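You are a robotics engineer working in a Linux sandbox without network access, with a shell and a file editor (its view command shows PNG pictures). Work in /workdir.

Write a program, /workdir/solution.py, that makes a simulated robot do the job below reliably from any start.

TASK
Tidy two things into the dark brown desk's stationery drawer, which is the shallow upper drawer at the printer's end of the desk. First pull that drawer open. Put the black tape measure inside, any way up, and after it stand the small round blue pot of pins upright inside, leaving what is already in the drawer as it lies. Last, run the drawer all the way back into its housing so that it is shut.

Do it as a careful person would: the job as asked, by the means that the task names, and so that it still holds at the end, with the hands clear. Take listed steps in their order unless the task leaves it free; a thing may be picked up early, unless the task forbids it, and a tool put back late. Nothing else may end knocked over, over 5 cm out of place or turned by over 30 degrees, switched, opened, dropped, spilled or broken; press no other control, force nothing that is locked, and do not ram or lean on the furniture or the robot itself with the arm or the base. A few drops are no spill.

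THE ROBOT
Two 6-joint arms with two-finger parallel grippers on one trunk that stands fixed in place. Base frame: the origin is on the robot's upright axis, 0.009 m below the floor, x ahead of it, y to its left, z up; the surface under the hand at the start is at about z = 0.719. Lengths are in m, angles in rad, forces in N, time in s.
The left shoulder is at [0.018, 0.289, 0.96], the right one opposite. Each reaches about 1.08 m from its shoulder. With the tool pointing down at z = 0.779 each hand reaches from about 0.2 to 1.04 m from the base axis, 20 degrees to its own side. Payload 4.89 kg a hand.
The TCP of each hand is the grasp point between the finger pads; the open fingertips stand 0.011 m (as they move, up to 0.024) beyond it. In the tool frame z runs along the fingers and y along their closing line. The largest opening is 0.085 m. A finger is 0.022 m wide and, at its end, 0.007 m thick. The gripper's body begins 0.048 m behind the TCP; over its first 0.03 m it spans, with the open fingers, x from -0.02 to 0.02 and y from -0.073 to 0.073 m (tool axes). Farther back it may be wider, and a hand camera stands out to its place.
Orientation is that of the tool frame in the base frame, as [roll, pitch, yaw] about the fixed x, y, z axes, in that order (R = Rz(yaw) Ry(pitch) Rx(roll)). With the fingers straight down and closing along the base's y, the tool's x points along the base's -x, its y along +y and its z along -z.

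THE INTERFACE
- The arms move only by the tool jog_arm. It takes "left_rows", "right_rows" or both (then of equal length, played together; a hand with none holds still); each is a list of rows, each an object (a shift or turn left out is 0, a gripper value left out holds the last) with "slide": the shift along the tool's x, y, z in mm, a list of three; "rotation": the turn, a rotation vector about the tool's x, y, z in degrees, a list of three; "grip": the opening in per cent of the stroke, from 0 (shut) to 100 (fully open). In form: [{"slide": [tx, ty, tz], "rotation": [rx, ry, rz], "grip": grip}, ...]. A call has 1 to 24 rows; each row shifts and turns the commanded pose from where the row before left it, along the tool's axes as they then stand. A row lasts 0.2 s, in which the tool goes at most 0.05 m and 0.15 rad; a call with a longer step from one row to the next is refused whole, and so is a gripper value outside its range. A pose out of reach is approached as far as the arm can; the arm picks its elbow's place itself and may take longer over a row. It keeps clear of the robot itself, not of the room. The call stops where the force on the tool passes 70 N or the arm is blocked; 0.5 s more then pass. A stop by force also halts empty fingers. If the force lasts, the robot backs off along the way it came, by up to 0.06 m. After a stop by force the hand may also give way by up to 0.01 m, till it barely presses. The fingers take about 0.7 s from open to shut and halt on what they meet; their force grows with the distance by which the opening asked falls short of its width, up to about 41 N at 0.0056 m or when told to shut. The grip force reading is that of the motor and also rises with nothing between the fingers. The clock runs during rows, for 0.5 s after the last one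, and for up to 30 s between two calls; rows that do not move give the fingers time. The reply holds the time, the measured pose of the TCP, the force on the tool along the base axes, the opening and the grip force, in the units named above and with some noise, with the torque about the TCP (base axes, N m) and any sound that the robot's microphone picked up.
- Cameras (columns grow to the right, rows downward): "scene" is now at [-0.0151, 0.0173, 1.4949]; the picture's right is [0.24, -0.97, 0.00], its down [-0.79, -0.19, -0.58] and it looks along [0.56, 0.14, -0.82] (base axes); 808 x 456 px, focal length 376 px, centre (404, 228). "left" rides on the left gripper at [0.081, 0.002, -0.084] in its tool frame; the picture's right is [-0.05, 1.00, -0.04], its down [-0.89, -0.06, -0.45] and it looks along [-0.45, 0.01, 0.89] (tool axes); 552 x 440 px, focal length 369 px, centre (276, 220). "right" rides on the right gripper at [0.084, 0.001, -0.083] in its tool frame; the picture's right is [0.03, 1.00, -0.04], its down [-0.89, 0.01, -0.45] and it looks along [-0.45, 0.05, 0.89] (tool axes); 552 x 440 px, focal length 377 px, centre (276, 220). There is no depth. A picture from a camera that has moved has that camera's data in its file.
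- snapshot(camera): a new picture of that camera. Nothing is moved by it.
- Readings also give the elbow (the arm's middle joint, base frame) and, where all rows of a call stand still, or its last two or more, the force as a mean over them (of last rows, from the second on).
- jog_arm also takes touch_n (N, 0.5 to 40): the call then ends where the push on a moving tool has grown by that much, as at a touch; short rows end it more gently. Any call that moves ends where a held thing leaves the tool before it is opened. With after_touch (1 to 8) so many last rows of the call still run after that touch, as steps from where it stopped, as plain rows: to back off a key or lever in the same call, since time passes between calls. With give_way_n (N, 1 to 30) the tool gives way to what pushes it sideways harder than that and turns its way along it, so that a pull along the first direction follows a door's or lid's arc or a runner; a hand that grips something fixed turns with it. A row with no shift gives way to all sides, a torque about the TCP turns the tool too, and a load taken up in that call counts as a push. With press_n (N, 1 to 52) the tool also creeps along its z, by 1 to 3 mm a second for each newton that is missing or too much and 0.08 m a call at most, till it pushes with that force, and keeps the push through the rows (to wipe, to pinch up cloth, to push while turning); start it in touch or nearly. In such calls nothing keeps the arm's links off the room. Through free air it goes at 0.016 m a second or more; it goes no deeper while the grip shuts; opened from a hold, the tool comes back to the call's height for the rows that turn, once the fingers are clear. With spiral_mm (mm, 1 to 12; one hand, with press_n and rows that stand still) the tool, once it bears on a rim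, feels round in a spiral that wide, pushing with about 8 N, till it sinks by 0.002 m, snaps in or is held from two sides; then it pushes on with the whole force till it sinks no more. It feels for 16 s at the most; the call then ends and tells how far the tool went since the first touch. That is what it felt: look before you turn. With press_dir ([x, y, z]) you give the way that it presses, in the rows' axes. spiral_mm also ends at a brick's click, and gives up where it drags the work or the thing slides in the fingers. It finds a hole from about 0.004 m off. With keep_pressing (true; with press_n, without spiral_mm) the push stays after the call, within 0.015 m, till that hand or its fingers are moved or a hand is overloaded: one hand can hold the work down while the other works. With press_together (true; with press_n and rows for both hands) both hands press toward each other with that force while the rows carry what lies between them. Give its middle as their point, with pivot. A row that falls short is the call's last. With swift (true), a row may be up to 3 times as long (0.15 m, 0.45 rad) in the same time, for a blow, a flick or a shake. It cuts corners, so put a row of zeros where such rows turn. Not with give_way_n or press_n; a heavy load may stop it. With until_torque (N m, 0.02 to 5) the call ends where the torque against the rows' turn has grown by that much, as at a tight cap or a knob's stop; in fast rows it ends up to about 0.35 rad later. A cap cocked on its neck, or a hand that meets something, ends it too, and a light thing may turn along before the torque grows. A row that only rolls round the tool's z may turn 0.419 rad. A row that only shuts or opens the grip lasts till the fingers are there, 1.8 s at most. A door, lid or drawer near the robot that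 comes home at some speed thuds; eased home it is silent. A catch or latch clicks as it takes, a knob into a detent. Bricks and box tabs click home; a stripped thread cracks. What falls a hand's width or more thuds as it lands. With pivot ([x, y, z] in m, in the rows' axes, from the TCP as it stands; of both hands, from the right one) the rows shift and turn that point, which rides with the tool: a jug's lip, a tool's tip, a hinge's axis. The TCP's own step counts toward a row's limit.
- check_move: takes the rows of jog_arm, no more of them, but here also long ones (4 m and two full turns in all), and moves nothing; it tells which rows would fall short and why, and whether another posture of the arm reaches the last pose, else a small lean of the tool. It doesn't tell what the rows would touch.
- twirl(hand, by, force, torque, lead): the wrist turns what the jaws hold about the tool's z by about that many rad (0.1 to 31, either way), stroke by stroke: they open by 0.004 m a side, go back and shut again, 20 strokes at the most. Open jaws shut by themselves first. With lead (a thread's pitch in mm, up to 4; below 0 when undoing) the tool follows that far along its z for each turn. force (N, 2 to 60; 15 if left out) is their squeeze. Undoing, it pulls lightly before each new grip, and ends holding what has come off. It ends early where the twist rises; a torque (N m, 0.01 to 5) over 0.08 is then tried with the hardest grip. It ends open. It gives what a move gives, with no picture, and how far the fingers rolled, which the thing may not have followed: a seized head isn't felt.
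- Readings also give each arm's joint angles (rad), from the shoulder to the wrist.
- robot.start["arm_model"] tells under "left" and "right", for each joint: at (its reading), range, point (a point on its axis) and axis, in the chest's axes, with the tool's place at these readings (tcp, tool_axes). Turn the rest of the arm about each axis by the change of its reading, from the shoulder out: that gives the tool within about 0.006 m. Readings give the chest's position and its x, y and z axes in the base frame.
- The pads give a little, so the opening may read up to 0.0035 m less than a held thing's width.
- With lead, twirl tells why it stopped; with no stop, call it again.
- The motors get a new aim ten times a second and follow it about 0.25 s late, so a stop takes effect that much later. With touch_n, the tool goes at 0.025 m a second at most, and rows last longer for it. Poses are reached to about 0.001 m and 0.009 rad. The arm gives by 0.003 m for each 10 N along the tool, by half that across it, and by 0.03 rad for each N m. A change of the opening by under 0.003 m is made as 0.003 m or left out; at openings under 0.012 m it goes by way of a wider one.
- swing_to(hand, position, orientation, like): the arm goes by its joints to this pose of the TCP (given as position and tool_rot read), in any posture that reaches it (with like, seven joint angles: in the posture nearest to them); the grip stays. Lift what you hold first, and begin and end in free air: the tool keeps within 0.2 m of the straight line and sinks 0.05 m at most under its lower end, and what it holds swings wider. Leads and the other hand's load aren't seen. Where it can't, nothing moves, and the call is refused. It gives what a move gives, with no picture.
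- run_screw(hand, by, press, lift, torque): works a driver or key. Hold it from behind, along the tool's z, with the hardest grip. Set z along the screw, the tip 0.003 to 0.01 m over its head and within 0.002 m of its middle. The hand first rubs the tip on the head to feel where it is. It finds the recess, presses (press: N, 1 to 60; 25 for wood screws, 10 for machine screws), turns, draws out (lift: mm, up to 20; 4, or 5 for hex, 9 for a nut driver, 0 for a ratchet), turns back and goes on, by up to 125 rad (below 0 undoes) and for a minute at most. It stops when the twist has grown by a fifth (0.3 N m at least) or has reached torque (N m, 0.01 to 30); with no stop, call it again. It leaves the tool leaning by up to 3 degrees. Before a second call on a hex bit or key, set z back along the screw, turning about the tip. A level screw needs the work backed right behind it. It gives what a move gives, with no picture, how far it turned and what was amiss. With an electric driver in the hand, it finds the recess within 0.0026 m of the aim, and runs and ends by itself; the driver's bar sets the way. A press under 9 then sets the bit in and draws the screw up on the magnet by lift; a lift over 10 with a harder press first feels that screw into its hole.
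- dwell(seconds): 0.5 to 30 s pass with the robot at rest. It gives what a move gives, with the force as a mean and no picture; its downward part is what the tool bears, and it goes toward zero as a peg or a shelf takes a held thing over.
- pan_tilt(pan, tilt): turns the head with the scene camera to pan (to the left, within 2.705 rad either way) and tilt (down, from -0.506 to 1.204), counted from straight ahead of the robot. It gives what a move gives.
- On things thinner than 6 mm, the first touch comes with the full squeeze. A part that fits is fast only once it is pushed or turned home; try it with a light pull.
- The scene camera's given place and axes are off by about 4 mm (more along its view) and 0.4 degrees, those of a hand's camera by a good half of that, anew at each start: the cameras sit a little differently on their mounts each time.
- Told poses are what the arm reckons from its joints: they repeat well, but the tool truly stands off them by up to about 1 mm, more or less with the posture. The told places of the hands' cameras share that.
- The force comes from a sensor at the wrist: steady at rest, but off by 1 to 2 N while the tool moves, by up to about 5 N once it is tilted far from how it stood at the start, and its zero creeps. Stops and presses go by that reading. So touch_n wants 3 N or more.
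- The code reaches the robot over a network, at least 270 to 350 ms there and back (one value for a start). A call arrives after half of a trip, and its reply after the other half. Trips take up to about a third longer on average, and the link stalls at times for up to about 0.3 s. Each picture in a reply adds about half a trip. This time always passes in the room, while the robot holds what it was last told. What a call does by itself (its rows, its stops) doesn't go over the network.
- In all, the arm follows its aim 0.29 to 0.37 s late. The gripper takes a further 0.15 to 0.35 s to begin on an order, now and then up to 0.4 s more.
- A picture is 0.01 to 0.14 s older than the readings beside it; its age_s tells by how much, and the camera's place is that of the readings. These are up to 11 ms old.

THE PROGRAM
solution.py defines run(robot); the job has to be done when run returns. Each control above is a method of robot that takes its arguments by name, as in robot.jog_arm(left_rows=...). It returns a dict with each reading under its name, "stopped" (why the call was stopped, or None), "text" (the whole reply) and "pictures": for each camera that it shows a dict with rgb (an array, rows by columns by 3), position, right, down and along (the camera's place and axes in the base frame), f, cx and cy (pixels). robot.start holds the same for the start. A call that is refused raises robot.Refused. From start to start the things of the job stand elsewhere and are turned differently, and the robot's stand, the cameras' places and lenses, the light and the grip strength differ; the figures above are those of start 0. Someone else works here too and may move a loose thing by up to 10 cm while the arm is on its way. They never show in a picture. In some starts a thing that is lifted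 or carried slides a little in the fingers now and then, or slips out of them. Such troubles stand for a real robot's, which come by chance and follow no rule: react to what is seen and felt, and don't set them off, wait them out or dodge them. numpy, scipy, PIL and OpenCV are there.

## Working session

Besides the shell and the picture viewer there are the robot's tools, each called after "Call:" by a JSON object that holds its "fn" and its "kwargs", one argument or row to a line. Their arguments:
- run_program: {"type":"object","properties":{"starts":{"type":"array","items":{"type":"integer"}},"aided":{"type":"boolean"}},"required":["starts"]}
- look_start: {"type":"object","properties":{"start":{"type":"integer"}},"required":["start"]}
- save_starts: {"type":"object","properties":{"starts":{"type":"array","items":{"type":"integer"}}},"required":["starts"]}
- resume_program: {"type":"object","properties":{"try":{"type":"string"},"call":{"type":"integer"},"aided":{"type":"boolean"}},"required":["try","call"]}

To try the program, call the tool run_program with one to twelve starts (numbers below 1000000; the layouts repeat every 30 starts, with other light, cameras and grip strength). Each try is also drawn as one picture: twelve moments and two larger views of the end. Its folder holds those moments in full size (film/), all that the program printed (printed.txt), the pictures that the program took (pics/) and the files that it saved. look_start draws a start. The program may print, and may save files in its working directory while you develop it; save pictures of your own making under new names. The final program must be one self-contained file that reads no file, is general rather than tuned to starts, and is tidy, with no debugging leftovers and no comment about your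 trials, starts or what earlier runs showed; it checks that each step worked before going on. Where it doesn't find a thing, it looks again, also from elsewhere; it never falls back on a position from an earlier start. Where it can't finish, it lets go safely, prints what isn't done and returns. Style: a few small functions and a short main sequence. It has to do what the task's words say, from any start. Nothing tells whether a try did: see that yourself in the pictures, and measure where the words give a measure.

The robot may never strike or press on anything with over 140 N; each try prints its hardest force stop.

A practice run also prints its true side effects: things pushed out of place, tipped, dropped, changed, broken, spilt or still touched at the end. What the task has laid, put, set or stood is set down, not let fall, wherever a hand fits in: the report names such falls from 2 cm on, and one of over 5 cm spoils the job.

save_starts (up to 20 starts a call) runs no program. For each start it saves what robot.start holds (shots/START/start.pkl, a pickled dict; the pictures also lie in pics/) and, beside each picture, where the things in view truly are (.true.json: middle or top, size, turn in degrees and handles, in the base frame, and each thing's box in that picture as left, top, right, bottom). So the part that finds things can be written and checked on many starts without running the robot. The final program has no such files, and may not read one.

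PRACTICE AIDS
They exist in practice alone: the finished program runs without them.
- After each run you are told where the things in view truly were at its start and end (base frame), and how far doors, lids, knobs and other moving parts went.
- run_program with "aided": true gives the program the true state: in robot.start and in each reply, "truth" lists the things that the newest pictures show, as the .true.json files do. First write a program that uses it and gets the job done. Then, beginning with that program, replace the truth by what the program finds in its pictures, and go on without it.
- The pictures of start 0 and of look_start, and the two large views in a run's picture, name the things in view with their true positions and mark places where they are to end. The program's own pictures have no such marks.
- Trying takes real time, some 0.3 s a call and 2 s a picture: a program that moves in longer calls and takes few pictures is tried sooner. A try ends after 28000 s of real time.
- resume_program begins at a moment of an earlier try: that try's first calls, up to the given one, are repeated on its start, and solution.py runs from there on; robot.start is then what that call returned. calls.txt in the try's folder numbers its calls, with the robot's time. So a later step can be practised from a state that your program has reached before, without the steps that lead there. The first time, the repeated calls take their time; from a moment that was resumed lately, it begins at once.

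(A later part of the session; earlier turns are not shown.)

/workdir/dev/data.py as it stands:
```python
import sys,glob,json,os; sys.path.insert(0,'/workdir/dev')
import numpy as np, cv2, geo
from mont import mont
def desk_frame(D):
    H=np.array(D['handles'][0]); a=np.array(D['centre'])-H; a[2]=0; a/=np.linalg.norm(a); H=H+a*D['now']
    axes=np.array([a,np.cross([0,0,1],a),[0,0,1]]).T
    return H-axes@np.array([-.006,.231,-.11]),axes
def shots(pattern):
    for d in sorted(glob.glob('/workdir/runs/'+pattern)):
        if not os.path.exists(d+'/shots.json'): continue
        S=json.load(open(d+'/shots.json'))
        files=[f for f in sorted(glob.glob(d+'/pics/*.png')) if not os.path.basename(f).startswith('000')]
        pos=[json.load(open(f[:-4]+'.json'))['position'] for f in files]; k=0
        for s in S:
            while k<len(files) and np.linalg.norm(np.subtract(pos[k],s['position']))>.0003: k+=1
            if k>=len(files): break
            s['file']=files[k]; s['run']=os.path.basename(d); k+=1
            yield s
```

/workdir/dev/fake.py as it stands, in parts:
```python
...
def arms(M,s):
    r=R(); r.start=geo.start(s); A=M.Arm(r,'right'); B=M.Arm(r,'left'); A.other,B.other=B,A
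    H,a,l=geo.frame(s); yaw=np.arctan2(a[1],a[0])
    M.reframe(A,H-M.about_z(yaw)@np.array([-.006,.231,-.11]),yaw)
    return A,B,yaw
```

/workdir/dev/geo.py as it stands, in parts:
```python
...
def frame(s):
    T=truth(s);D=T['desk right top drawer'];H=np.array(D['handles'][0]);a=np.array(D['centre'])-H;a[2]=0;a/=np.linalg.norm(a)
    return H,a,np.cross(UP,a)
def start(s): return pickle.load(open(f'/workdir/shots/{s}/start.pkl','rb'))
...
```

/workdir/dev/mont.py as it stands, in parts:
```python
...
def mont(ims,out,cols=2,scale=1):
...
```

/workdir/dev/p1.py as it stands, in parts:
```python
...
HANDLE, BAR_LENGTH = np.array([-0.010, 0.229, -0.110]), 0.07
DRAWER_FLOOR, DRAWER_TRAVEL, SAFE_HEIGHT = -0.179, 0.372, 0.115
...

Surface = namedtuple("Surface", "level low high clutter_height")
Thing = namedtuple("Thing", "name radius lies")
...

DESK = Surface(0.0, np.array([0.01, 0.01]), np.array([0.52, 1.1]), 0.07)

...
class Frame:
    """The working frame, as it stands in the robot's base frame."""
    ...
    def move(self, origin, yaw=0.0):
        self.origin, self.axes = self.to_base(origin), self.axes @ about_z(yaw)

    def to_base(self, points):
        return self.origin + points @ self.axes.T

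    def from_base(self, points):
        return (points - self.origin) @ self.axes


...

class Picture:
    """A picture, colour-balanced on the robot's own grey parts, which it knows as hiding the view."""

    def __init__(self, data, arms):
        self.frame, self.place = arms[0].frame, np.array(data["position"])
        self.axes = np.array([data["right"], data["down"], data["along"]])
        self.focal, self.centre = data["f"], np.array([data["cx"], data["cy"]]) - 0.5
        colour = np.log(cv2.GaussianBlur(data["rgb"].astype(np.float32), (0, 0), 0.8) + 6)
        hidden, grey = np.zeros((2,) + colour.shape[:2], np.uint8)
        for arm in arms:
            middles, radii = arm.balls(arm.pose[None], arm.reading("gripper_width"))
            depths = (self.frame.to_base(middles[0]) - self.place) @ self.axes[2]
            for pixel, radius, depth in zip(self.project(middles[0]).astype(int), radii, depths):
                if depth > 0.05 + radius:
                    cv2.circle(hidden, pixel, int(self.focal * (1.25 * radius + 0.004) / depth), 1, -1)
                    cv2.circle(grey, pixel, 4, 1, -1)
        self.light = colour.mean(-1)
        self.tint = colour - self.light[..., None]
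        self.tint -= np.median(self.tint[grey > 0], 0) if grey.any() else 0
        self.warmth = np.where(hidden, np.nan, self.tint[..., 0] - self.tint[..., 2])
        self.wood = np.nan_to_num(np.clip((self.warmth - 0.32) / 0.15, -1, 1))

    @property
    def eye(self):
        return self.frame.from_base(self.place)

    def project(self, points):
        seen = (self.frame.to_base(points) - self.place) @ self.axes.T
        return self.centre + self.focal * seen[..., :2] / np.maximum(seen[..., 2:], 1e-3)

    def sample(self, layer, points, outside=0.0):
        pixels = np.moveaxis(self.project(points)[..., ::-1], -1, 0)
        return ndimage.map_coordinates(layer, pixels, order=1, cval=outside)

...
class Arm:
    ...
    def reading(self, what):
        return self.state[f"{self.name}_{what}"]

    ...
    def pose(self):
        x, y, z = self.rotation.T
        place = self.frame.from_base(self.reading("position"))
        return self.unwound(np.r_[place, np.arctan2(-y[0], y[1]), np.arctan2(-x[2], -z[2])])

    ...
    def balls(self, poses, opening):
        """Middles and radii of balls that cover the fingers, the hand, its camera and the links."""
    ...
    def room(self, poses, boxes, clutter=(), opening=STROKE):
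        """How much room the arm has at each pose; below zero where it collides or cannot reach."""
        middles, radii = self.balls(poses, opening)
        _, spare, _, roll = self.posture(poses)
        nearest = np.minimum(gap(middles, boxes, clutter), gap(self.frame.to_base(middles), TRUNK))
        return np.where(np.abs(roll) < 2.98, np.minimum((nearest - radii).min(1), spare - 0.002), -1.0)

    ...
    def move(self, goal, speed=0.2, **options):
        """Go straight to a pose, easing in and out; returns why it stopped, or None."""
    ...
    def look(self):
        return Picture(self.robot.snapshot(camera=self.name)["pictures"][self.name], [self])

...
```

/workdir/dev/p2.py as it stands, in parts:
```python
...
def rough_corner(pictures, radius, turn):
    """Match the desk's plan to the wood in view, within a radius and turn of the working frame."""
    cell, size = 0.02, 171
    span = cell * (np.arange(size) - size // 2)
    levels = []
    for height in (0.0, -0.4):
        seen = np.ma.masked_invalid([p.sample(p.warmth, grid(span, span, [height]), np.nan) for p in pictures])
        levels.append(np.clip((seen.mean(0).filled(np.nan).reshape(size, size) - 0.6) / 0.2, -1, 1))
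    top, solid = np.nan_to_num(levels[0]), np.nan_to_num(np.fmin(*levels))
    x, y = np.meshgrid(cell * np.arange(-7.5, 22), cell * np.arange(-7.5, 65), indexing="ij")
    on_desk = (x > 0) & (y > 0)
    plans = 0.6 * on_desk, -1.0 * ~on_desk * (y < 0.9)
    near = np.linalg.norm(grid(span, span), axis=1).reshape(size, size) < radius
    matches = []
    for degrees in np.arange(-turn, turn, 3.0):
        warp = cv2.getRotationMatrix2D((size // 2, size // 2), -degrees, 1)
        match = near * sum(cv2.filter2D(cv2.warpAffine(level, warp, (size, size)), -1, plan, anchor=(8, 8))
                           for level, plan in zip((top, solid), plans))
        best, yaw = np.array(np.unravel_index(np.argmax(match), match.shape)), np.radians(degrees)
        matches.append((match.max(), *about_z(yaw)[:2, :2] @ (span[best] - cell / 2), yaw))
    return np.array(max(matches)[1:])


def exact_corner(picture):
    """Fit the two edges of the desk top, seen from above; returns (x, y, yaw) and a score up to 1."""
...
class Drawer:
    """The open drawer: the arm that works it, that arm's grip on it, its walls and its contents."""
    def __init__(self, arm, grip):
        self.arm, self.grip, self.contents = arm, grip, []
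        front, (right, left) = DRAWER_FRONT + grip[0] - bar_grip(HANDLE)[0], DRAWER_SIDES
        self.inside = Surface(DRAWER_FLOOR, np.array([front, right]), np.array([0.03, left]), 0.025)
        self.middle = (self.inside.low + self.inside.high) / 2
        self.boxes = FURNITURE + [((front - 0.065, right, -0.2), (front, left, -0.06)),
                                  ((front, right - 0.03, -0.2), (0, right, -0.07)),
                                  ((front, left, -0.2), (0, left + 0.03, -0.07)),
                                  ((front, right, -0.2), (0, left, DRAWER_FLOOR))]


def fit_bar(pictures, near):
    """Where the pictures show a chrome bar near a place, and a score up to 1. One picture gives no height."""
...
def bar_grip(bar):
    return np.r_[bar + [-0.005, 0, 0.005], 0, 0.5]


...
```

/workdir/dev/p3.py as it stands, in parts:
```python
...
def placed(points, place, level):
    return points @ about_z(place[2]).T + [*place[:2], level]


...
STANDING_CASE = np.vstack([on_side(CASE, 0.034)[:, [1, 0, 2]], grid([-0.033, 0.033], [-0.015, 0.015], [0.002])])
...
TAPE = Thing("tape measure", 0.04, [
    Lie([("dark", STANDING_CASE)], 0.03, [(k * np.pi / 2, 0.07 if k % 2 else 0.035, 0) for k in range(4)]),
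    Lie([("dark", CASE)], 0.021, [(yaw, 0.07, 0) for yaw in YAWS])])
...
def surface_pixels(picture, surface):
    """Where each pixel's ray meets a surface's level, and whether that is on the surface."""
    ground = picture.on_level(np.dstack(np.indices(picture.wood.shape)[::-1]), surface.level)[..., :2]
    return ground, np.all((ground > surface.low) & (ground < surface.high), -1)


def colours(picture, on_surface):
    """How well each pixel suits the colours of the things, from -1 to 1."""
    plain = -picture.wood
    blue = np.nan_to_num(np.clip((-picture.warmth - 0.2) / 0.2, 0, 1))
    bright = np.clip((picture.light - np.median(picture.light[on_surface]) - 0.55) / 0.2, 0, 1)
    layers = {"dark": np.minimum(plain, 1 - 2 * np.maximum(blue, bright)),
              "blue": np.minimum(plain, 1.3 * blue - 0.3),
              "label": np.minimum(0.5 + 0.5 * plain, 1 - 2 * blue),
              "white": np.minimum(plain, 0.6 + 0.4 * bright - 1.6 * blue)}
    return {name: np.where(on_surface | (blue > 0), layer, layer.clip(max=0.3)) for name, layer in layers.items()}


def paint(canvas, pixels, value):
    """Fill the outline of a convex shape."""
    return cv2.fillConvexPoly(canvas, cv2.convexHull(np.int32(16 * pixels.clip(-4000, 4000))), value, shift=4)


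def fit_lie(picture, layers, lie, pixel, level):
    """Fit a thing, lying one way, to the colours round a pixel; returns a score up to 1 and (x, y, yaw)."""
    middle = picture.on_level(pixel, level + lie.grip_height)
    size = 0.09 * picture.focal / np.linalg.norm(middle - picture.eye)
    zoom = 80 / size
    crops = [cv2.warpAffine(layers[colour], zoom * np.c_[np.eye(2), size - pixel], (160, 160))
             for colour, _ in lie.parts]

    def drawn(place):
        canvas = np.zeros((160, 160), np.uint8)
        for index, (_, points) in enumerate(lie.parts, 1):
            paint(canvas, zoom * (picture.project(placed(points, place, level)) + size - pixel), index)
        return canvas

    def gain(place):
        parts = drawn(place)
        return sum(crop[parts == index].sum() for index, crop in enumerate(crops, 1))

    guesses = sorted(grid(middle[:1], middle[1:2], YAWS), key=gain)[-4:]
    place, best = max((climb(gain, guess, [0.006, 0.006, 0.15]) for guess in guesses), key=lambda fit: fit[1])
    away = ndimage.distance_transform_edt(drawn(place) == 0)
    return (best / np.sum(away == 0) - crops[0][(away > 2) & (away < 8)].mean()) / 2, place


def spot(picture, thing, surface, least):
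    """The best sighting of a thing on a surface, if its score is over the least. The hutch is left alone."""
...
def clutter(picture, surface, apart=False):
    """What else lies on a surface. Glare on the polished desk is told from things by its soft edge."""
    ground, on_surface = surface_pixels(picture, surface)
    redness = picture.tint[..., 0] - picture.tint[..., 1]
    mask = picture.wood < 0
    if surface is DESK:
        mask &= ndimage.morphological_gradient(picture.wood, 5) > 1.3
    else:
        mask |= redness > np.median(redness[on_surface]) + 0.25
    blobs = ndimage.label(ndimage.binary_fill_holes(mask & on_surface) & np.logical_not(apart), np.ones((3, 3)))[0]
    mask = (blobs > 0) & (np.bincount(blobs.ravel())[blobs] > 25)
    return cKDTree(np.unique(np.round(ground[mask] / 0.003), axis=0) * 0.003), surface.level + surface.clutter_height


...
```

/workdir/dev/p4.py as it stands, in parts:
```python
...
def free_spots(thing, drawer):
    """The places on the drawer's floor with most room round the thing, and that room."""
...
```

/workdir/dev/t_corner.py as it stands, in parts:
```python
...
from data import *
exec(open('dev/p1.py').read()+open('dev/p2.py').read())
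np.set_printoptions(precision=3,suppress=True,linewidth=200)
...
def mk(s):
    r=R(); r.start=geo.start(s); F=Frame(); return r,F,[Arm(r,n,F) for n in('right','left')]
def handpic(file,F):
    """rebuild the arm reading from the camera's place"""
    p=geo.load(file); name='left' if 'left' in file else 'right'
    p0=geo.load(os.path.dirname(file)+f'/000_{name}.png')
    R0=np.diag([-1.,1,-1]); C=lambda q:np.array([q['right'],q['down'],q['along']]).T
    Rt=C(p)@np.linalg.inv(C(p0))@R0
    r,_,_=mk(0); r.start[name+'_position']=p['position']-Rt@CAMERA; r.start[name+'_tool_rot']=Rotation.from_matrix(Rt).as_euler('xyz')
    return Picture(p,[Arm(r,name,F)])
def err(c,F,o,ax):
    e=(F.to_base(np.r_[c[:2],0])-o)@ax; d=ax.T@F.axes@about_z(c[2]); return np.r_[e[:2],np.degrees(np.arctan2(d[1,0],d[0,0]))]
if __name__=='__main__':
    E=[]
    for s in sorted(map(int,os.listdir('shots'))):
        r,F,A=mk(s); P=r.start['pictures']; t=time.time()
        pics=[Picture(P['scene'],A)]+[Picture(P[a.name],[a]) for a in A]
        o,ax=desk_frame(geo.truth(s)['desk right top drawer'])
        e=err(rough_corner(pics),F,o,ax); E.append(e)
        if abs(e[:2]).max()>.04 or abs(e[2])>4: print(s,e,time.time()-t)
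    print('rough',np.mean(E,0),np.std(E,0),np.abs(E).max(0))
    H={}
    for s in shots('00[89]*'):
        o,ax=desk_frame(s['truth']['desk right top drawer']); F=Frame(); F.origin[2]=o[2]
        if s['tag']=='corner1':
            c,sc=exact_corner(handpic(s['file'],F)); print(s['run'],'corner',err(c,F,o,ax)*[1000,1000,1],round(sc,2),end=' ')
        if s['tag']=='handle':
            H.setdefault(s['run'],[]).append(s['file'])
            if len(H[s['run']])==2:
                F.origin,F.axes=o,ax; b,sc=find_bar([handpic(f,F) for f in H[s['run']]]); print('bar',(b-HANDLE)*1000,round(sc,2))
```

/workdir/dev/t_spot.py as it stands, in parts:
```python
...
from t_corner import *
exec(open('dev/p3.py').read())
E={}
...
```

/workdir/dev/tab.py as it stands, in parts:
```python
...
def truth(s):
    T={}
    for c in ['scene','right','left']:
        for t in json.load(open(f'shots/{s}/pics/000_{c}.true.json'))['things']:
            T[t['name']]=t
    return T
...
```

```bash
cd /workdir && python3 - <<'E'
p=open('dev/p1.py').read()
a=p.index('class Picture:'); b=p.index('    @property\n    def eye')
p=p[:a]+'''class Picture:
    """A picture as layers: lightness, redness, warmth of colour (unknown behind the robot) and likeness to wood."""

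    def __init__(self, data, arms):
        self.frame, self.place = arms[0].frame, np.array(data["position"])
        self.axes = np.array([data["right"], data["down"], data["along"]])
        self.focal, self.centre = data["f"], np.array([data["cx"], data["cy"]]) - 0.5
        red, green, blue = cv2.split(np.log(cv2.GaussianBlur(data["rgb"].astype(np.float32), (0, 0), 0.8) + 6))
        hidden = np.zeros(red.shape, np.uint8)
        for arm in arms:
            middles, radii = arm.balls(arm.pose[None], arm.reading("gripper_width"))
            depths = (self.frame.to_base(middles[0]) - self.place) @ self.axes[2]
            for pixel, radius, depth in zip(self.project(middles[0]).astype(int), radii, depths):
                if depth > 0.05 + radius:
                    cv2.circle(hidden, pixel, int(self.focal * (1.25 * radius + 0.004) / depth), 1, -1)
        self.light, self.redness, warmth = (red + green + blue) / 3, red - green, red - blue
        # A hand's camera takes its own black fingers as neutral, the head's camera the room.
        neutral = np.percentile(cv2.blur(warmth, (7, 7))[hidden == (len(arms) == 1)], 15)
        self.warmth = np.where(hidden, np.nan, warmth - neutral)
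        self.wood = np.nan_to_num(np.clip((self.warmth - 0.28) / 0.13, -1, 1))

'''+p[b:]
open('dev/p1.py','w').write(p)
p=open('dev/p3.py').read()
p=p.replace("    redness = picture.tint[..., 0] - picture.tint[..., 1]\n","").replace("mask |= redness > np.median(redness[on_surface]) + 0.25","mask |= picture.redness > np.median(picture.redness[on_surface]) + 0.25")
open('dev/p3.py','w').write(p)
E
cat > /tmp/v.py <<'E'
import sys; sys.path.insert(0,'dev')
from t_corner import *
exec(open('dev/p3.py').read())
np.set_printoptions(precision=2)
for s in shots('00[89]*'):
    if s['tag'] not in('tape measure','drawer'): continue
    F=Frame(); F.origin,F.axes=desk_frame(s['truth']['desk right top drawer']); p=handpic(s['file'],F)
    fl=np.percentile(p.light[np.isnan(p.warmth)],20)
    if s['tag']=='drawer':
        D=Drawer(None,bar_grip(HANDLE)-[s['truth']['desk right top drawer']['now'],0,0,0,0]); on=surface_pixels(p,D.inside)[1]
        n=[t for k,t in s['truth'].items() if 'note' in k][0]; c=F.from_base(n['centre'])[None]
        m=[t for k,t in s['truth'].items() if 'eraser' in k][0]; e=F.from_base(m['centre'])[None]
        print('    drawer wood',np.nanpercentile(p.warmth[on],[30,50,90]),'light',np.round([np.median(p.light[on]),fl],2),'red',np.nanpercentile(p.redness[on],[30,50,90,98]),'notes',p.sample(p.warmth,c),p.sample(p.light,c),p.sample(p.redness,c),'er',p.sample(p.redness,e)); continue
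    r=spot(p,TAPE,DESK,.3); m=paint(np.zeros(p.wood.shape,np.uint8),p.project(placed(STANDING_CASE,r.place,0)),1)>0
    ins=ndimage.binary_erosion(m,iterations=3); rim=ndimage.binary_dilation(m,iterations=14)&~ndimage.binary_dilation(m,iterations=5); on=surface_pixels(p,DESK)[1]
    print(s['run'],round(r.score,2),'in',np.nanpercentile(p.warmth[ins],[5,50,90,97]),'rim',np.nanpercentile(p.warmth[rim],[3,10,50]),'light',np.percentile(p.light[ins],[10,50,90]),np.round([np.median(p.light[on]),fl],2))
E
python3 /tmp/v.py
```

```text
008_start32 0.92 in [-0.01  0.02  0.08  0.2 ] rim [0.55 0.57 0.65] light [3.82 4.55 4.83] [4.42 3.84]
    drawer wood [0.48 0.55 0.7 ] light [4.96 3.77] red [0.28 0.29 0.37 0.41] notes [0.08] [5.39] [0.3] er [0.46]
    drawer wood [0.31 0.52 0.58] light [5.11 3.77] red [0.27 0.29 0.31 0.39] notes [-0.05] [5.48] [0.18] er [0.]
008_start35 0.9 in [0.02 0.04 0.09 0.22] rim [0.3  0.32 0.45] light [3.77 4.25 4.49] [4.24 3.58]
    drawer wood [0.49 0.52 0.61] light [5.07 3.9 ] red [0.27 0.29 0.35 0.4 ] notes [-0.02] [5.45] [0.19] er [0.44]
    drawer wood [0.49 0.51 0.55] light [5.13 3.89] red [0.28 0.28 0.3  0.34] notes [0.] [0.] [0.] er [0.]
008_start47 0.88 in [-0.04 -0.    0.05  0.13] rim [0.25 0.31 0.51] light [3.71 4.29 4.56] [4.23 3.52]
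    drawer wood [0.55 0.58 0.66] light [4.96 3.74] red [0.3  0.31 0.37 0.47] notes [0.17] [5.35] [0.34] er [0.5]
    drawer wood [0.53 0.56 0.6 ] light [5.   3.52] red [0.3  0.31 0.34 0.38] notes [0.] [0.] [0.] er [0.]
008_start58 0.94 in [-0.    0.03  0.07  0.1 ] rim [0.36 0.41 0.52] light [3.85 4.18 4.37] [4.33 3.54]
    drawer wood [0.64 0.73 0.85] light [4.48 3.71] red [0.24 0.28 0.32 0.42] notes [0.26] [4.85] [0.41] er [0.6]
    drawer wood [0.48 0.71 0.84] light [4.65 3.5 ] red [0.24 0.27 0.32 0.41] notes [0.25] [4.83] [0.4] er [0.]
009_start33 0.77 in [0.05 0.1  0.22 0.45] rim [0.56 0.61 0.76] light [3.3  3.84 4.09] [4.16 4.09]
009_start37 0.93 in [0.   0.03 0.07 0.13] rim [0.39 0.41 0.6 ] light [3.92 4.17 4.3 ] [4.25 3.85]
009_start39 0.89 in [0.   0.03 0.09 0.19] rim [0.33 0.36 0.61] light [3.78 4.4  4.67] [4.24 3.59]
009_start40 0.96 in [0.02 0.06 0.09 0.13] rim [0.46 0.48 0.54] light [3.71 3.96 4.07] [4.04 3.6 ]
009_start46 0.93 in [-0.01  0.03  0.07  0.11] rim [0.44 0.48 0.73] light [4.   4.39 4.67] [4.33 3.95]
009_start51 0.92 in [-0.    0.03  0.06  0.1 ] rim [0.37 0.39 0.52] light [3.68 3.98 4.23] [4.03 3.66]
009_start53 0.93 in [0.02 0.06 0.1  0.15] rim [0.56 0.76 0.97] light [3.93 4.2  4.51] [4.27 3.39]
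009_start54 0.85 in [-0.02  0.    0.04  0.08] rim [0.3  0.32 0.45] light [3.85 4.05 4.21] [4.14 3.75]<string>:76: RuntimeWarning: invalid value encountered in scalar divide
```

```bash
cd /workdir && python3 - <<'E'
p=open('dev/t_corner.py').read()
p=p[:p.index("if __name__")]+'''if __name__=='__main__':
  if 'rough' in sys.argv:
    E=[]
    for s in sorted(map(int,os.listdir('shots'))):
        r,F,A=mk(s); P=r.start['pictures']; t=time.time()
        pics=[Picture(P['scene'],A)]+[Picture(P[a.name],[a]) for a in A]
        o,ax=desk_frame(geo.truth(s)['desk right top drawer'])
        for p in pics: p.warmth=p.warmth-float(sys.argv[2])
        e=err(rough_corner(pics,1.0,180),F,o,ax); E.append(e)
        if abs(e[:2]).max()>.08 or abs(e[2])>7: print(s,e,round(time.time()-t,1))
    print('rough',np.mean(E,0),np.std(E,0),np.abs(E).max(0))
  else:
   for th,w in((.22,.1),(.3,.15),(.4,.15)):
    H={};C=[];B=[];B1=[]
    def hp(f,F):
        p=handpic(f,F); p.wood=np.nan_to_num(np.clip((p.warmth-th)/w,-1,1)); return p
    rng=np.random.default_rng(0)
    for s in shots('00[89]*'):
        o,ax=desk_frame(s['truth']['desk right top drawer']); F=Frame(); F.origin,F.axes=o,ax
        if s['tag'] in('corner1','corner0'):
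            F.move(np.r_[rng.normal(0,.05,2),0],rng.normal(0,.1))
            c,sc=exact_corner(hp(s['file'],F)); C.append([*err(c,F,o,ax)*[1000,1000,1],sc])
        if s['tag']=='handle' and s['run'][:3]=='009':
            H.setdefault(s['run'],[]).append(s['file'])
            if len(H[s['run']])==2:
                b,sc=fit_bar([hp(f,F) for f in H[s['run']]],HANDLE); B.append([*(b-HANDLE)*1000,sc])
                b,sc=fit_bar([hp(f,F) for f in H[s['run']][:1]],HANDLE); B1.append([*(b-HANDLE)*1000,sc])
    for n,v in(('corner',C),('bar',B),('bar1',B1)): print(th,n,np.mean(v,0),np.std(v,0),np.min(v,0),np.max(v,0))
'''
open('dev/t_corner.py','w').write(p)
E
python3 dev/t_corner.py & python3 dev/t_corner.py rough 0.09 > /tmp/r1; wait; cat /tmp/r1
```

```text
0.22 corner [1.277 1.737 1.103 0.727] [11.382  2.772  4.607  0.203] [-40.536  -5.078  -0.487   0.083] [34.417  5.825 23.152  0.922]
0.22 bar [1.084 2.142 4.175 0.713] [3.684 1.984 8.691 0.134] [-7.724 -0.318 -0.371  0.363] [ 5.841  5.67  26.977  0.806]
0.22 bar1 [ 0.794 -0.048 -0.     0.673] [5.4   7.68  0.    0.132] [-12.527 -17.973  -0.      0.34 ] [6.928 8.705 0.    0.782]
0.3 corner [2.361 2.545 0.155 0.74 ] [3.227 2.316 0.302 0.155] [-2.885 -2.171 -0.501  0.363] [7.441 5.9   0.715 0.918]
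0.3 bar [ 0.453 -1.507  0.749  0.735] [4.932 9.129 1.293 0.148] [-11.788 -24.909  -0.697   0.347] [5.917 5.851 2.599 0.812]
0.3 bar1 [ 0.76  -1.018 -0.     0.704] [5.25  7.922 0.    0.146] [-12.044 -20.562  -0.      0.325] [6.897 8.804 0.    0.795]
0.4 corner [3.116 3.081 0.151 0.737] [3.035 2.271 0.266 0.151] [-2.173 -1.847 -0.519  0.41 ] [8.216 6.188 0.695 0.918]
0.4 bar [ 0.515 -1.075  2.589  0.725] [3.998 9.129 4.248 0.156] [ -8.865 -24.296  -0.646   0.317] [ 5.407  4.977 13.372  0.822]
0.4 bar1 [ 0.562 -1.478 -0.     0.68 ] [5.115 7.882 0.    0.15 ] [-11.611 -20.537  -0.      0.303] [6.852 6.195 0.    0.818]
3 [ 0.14  -0.201  6.257] 0.6
10 [ 0.276 -0.064 19.778] 0.5
14 [-0.086  0.038 -8.641] 0.5
15 [-0.06   0.03  -7.414] 0.5
17 [-0.399  0.478 47.494] 0.5
20 [-0.077  0.034 -7.414] 0.6
22 [-0.065  0.034 -7.232] 0.6
23 [ 0.362 -0.359 22.236] 0.6
28 [-0.064  0.022 -7.236] 0.5
34 [-0.091  0.03  -8.834] 0.5
41 [-0.076  0.055 -7.414] 0.5
42 [-0.086  0.054 -9.   ] 0.5
52 [-0.064  0.033 -7.061] 0.5
59 [-0.056  0.043 -7.764] 0.5
63 [-0.032 -0.126 -2.743] 0.6
68 [ -0.088   0.087 -10.061] 0.5
70 [-0.078  0.042 -7.222] 0.5
73 [-0.055  0.089 -5.293] 0.5
75 [-0.06   0.03  -7.414] 0.5
80 [-0.057  0.031 -7.414] 0.6
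81 [-0.075  0.046 -9.885] 0.5
83 [ -0.036   0.128 -20.013] 0.4
84 [ 0.22  -0.024 15.526] 0.5
93 [ 0.321 -0.032 21.257] 0.5
143 [  0.035   0.134 -19.764] 0.5
rough [-0.017  0.022 -2.514] [0.086 0.075 8.399] [ 0.399  0.478 47.494]
```

```bash
cd /workdir && (python3 dev/t_corner.py rough -0.04 | tail -12) & (cd /workdir; python3 dev/t_corner.py rough 0.02 | tail -12 > /tmp/r1); wait; cat /tmp/r1; cd /workdir; cat > /tmp/v.py <<'E'
import sys; sys.path.insert(0,'dev')
from t_corner import *
H={};ims=[]
for s in shots('00[89]*'):
    o,ax=desk_frame(s['truth']['desk right top drawer']); F=Frame(); F.origin,F.axes=o,ax
    if s['tag'] in('corner1','corner0'):
        c,sc=exact_corner(handpic(s['file'],F))
        if sc<.62: print(s['file'],s['tag'],sc); ims.append(cv2.imread(s['file']))
    if s['tag']=='handle' and s['run'][:3]=='009':
        H.setdefault(s['run'],[]).append(s['file'])
        if len(H[s['run']])==2:
            b,sc=fit_bar([handpic(f,F) for f in H[s['run']]],HANDLE)
            if sc<.7: print(s['run'],b-HANDLE,sc); ims+=[cv2.imread(f) for f in H[s['run']]]
mont(ims,'/tmp/a.png',4,.6)
E
python3 /tmp/v.py
```

```text
62 [-0.083  0.026 -6.325] 0.6
63 [-0.025 -0.097  0.257] 0.5
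68 [ -0.095   0.047 -10.061] 0.5
70 [-0.081  0.022 -7.222] 0.5
72 [-0.109  0.038 -9.   ] 0.5
74 [-0.09   0.019 -8.834] 0.5
75 [-0.08   0.032 -7.414] 0.5
80 [ -0.105   0.037 -10.414] 0.5
81 [-0.079  0.027 -9.885] 0.5
89 [-0.079  0.026 -7.764] 0.5
93 [-0.082  0.049 -8.743] 0.6
rough [-0.057  0.018 -5.314] [0.027 0.025 3.315] [ 0.11   0.106 10.764]
62 [-0.083  0.026 -6.325] 0.5
63 [-0.03  -0.086 -2.743] 0.6
65 [-0.076  0.038 -8.465] 0.5
68 [ -0.091   0.067 -10.061] 0.5
70 [-0.078  0.042 -7.222] 0.5
74 [-0.11   0.023 -8.834] 0.5
75 [-0.06   0.03  -7.414] 0.5
80 [-0.057  0.031 -7.414] 0.5
81 [-0.075  0.046 -9.885] 0.5
84 [ 0.152 -0.019 12.526] 0.5
89 [-0.079  0.026 -7.764] 0.5
rough [-0.042  0.021 -4.647] [0.036 0.027 3.826] [ 0.152  0.106 12.526]
/workdir/runs/008_start32/pics/004_right.png corner0 0.5995374321937561
/workdir/runs/008_start47/pics/004_right.png corner0 0.4631739556789398
/workdir/runs/009_start33/pics/004_right.png corner0 0.10092028975486755
009_start33 [-0.012 -0.025 -0.001] 0.35201653838157654
/workdir/runs/009_start37/pics/004_right.png corner0 0.5369179248809814
/workdir/runs/009_start46/pics/004_right.png corner0 0.5512027740478516
```

View /tmp/a.png

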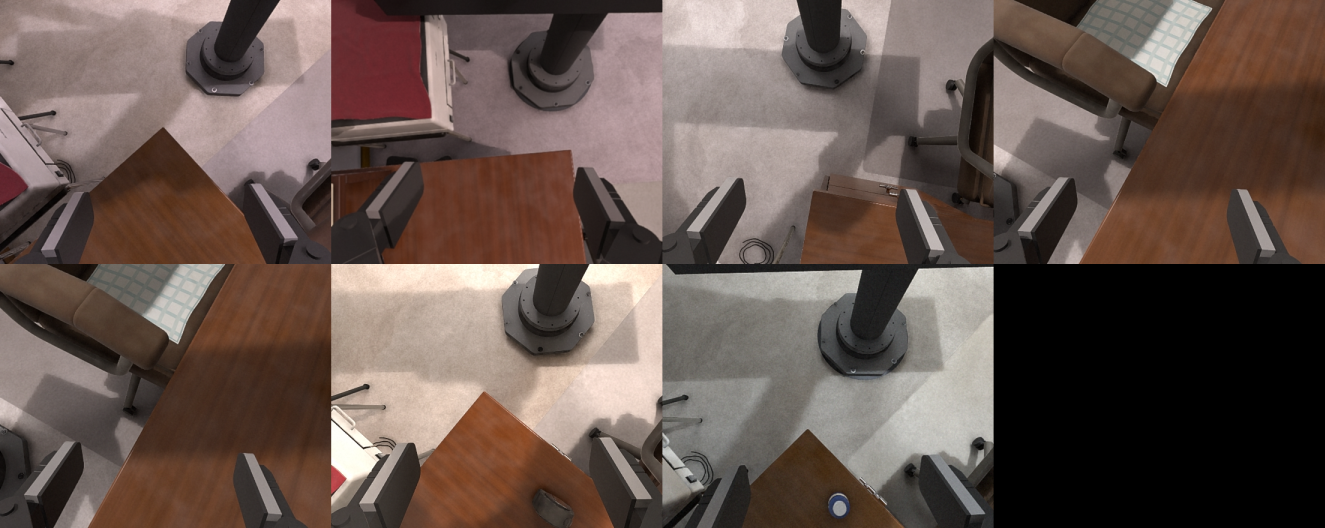

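```bash
cd /workdir && python3 - <<'E'
p=open('dev/p1.py').read()
p=p.replace("(self.warmth - 0.28) / 0.13","(self.warmth - 0.26) / 0.12")
p=p.replace('Surface = namedtuple("Surface", "level low high clutter_height")','''# A level place to look at, with the height of what lies on it and how much lighter than it a black thing may look.
Surface = namedtuple("Surface", "level low high clutter_height black")''')
p=p.replace("np.array([0.52, 1.1]), 0.07)","np.array([0.52, 1.1]), 0.07, 0.55)")
open('dev/p1.py','w').write(p)
p=open('dev/p2.py').read()
p=p.replace("reshape(size, size) - 0.6) / 0.2","reshape(size, size) - 0.56) / 0.2").replace("np.array([0.03, left]), 0.025)","np.array([0.03, left]), 0.025, -0.15)")
open('dev/p2.py','w').write(p)
p=open('dev/p3.py').read()
p=p.replace("def colours(picture, on_surface):","def colours(picture, on_surface, black):").replace("[on_surface]) - 0.55) / 0.2","[on_surface]) - black) / 0.2").replace("colours(picture, on_surface)\n","colours(picture, on_surface, surface.black)\n")
p=p.replace('''    mask = picture.wood < 0
    if surface is DESK:
        mask &= ndimage.morphological_gradient(picture.wood, 5) > 1.3
    else:
        mask |= picture.redness > np.median(picture.redness[on_surface]) + 0.25
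''','''    if surface is DESK:
        mask = (picture.wood < 0) & (ndimage.morphological_gradient(picture.wood, 5) > 1.3)
    else:
        mask = picture.warmth < 0.5 * np.nanmedian(picture.warmth[on_surface])
        mask |= picture.redness > np.median(picture.redness[on_surface]) + 0.15
''')
p=p.replace("best / np.sum(away == 0)","best / max(np.sum(away == 0), 1)")
p=p.replace("(-picture.warmth - 0.2) / 0.2","(-picture.warmth - 0.17) / 0.2")
open('dev/p3.py','w').write(p)
E
python3 dev/t_spot.py '00[89]*' &
cd /workdir; cat > /tmp/v.py <<'E'
import sys; sys.path.insert(0,'dev')
from t_corner import *
exec(open('dev/p3.py').read()+open('dev/p4.py').read())
ims=[];im2=[]
for s in shots('00[89]*'):
    if s['tag'] not in('tape measure','drawer'): continue
    F=Frame(); F.origin,F.axes=desk_frame(s['truth']['desk right top drawer']); p=handpic(s['file'],F); im=cv2.imread(s['file'])
    def dots(P,z,c,r=1):
        for q in p.project(np.c_[P,np.full(len(P),z)]): cv2.circle(im,tuple(q.astype(int)),r,c,-1)
    if s['tag']=='drawer':
        D=Drawer(None,bar_grip(HANDLE)-[s['truth']['desk right top drawer']['now'],0,0,0,0]); D.contents=[clutter(p,D.inside)]
        dots(D.contents[0][0].data,DRAWER_FLOOR,(0,255,0),0); sp,room=free_spots(TAPE,D); dots(sp,DRAWER_FLOOR,(255,0,0),2); print(room[[0,10,39]])
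        (a,b),(c,d)=D.inside.low,D.inside.high; cv2.polylines(im,[p.project(np.array([[a,b,-.179],[a,d,-.179],[c,d,-.179],[c,b,-.179]])).astype(np.int32)],True,(0,255,255))
        ims.append(im)
    else:
        r=spot(p,TAPE,DESK,.5); dots(r.clutter[0].data,0,(0,255,0)); im2.append(im)
mont(ims+im2,'/tmp/a.png',4,.7)
E
python3 /tmp/v.py > /tmp/r1; wait; cat /tmp/r1
```

```text
BAD 008_start32/pics/009_right.png survey tape vis=False d=0.47 sl=0.47 [-149.   -9.] -71 lie 0 0.5 [0.23 0.31]
DRAWER 008_start32/pics/038_right.png tape measure 0.3 [-0.052  0.23   2.04 ]
DRAWER 008_start32/pics/038_right.png pot of pins 0.41 [-0.262  0.337  5.147]
DRAWER 008_start32/pics/041_right.png tape measure 0.27 [-0.054  0.227  2.068]
DRAWER 008_start32/pics/041_right.png pot of pins 0.41 [-0.176  0.228  4.77 ]
DRAWER 008_start35/pics/038_right.png tape measure 0.27 [-0.036  0.21   2.024]
DRAWER 008_start35/pics/038_right.png pot of pins 0.4 [-0.263  0.332  5.01 ]
DRAWER 008_start35/pics/041_right.png tape measure 0.24 [-0.037  0.21   2.148]
DRAWER 008_start35/pics/041_right.png pot of pins 0.41 [-0.183  0.213  4.04 ]
DRAWER 008_start47/pics/041_left.png tape measure 0.31 [-0.076  0.211  2.359]
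DRAWER 008_start47/pics/041_left.png pot of pins 0.43 [-0.202  0.227  4.542]
DRAWER 008_start47/pics/044_left.png tape measure 0.3 [-0.077  0.21   2.369]
DRAWER 008_start47/pics/044_left.png pot of pins 0.42 [-0.2    0.226  4.54 ]
BAD 008_start58/pics/006_right.png corner1 tape vis=False d=0.61 sl=0.84 [-236. -208.] -4 lie 1 0.5 [0.021 0.346]
DRAWER 008_start58/pics/037_right.png tape measure 0.27 [-0.047  0.212  2.29 ]
DRAWER 008_start58/pics/037_right.png pot of pins 0.4 [-0.246  0.333  4.959]
DRAWER 008_start58/pics/040_right.png tape measure 0.25 [-0.049  0.21   2.278]
DRAWER 008_start58/pics/040_right.png pot of pins 0.42 [-0.174  0.222  4.69 ]
BAD 009_start33/pics/013_right.png survey tape vis=True d=0.56 sl=1.05 [-6. -2.] 23 lie 0 0.74 [0.305 0.685]
BAD 009_start33/pics/015_right.png tape measure tape vis=True d=0.55 sl=1.05 [-5. -0.] 23 lie 0 0.76 [0.306 0.686]
BAD 009_start33/pics/017_right.png pot of pins tape vis=True d=0.55 sl=1.05 [-7. -3.] 23 lie 0 0.75 [0.303 0.684]
BAD 009_start37/pics/023_right.png round tape measure tape vis=True d=0.27 sl=0.89 [-8. -1.] 14 lie 0 0.61 [0.083 0.251]
BAD 009_start37/pics/030_right.png round tape measure tape vis=True d=0.27 sl=0.89 [-5.  1.] -44 lie 0 0.88 [0.087 0.253]
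BAD 009_start37/pics/033_right.png round tape measure tape vis=True d=0.27 sl=0.89 [8. 3.] 26 lie 0 0.65 [0.1   0.255]
BAD 009_start39/pics/006_right.png corner1 tape vis=False d=0.50 sl=0.58 [7. 4.] -1 lie 0 0.49 [0.291 0.336]
BAD 009_start40/pics/021_right.png round tape measure tape vis=True d=0.27 sl=0.90 [-3.  4.] -8 lie 0 0.72 [0.082 0.141]
BAD 009_start40/pics/031_right.png round tape measure tape vis=True d=0.27 sl=0.90 [  4. -13.] -22 lie 0 0.63 [0.089 0.124]
MISS 009_start40/pics/034_right.png round tape measure tape vis=True d=0.27 sl=0.90
BAD 009_start40/pics/036_right.png round tape measure tape vis=True d=0.27 sl=0.90 [ 1. -7.] 24 lie 0 0.5 [0.086 0.13 ]
BAD 009_start46/pics/009_right.png survey tape vis=False d=0.55 sl=0.71 [ 8. 11.] -20 lie 0 0.48 [0.086 0.541]
BAD 009_start51/pics/028_right.png round tape measure tape vis=True d=0.27 sl=0.88 [ 0. 10.] 19 lie 0 0.73 [0.101 0.208]
BAD 009_start51/pics/033_right.png round tape measure tape vis=True d=0.27 sl=0.88 [-0.  3.] 60 lie 0 0.66 [0.101 0.201]
BAD 009_start54/pics/020_right.png round tape measure tape vis=True d=0.27 sl=0.88 [ 4. 12.] -33 lie 0 0.54 [0.238 0.242]
BAD 009_start54/pics/025_right.png round tape measure tape vis=True d=0.27 sl=0.89 [-1. 11.] 32 lie 0 0.71 [0.233 0.241]
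BAD 009_start54/pics/030_right.png round tape measure tape vis=True d=0.27 sl=0.89 [ 1. -4.] -16 lie 0 0.66 [0.235 0.226]
('pot of pins', False) 35 [0.156 0.227 0.    0.834 0.326] [2.46  2.678 0.    0.083 0.101] [-6.033 -6.262  0.     0.532  0.203]
('tape measure', True) 11 [-0.896 -0.868 -0.455  0.919  0.245] [1.792 1.875 1.305 0.022 0.084] [-3.856 -4.032 -3.404  0.886  0.154]
('tape measure', False) 27 [ 0.03   0.511 -0.29   0.79   0.245] [2.224 1.988 2.505 0.117 0.062] [-3.853 -3.173 -5.613  0.529  0.124]
('pot of pins', True) 11 [-0.977 -0.729  0.     0.914  0.217] [1.819 2.009 0.    0.025 0.016] [-3.623 -2.98   0.     0.863  0.196]
[0.022 0.013 0.004]
[0.021 0.012 0.004]
[0.041 0.026 0.015]
[0.036 0.023 0.012]
[0.037 0.021 0.006]
[0.035 0.021 0.006]
[0.033 0.018 0.005]
[0.032 0.019 0.005]
```

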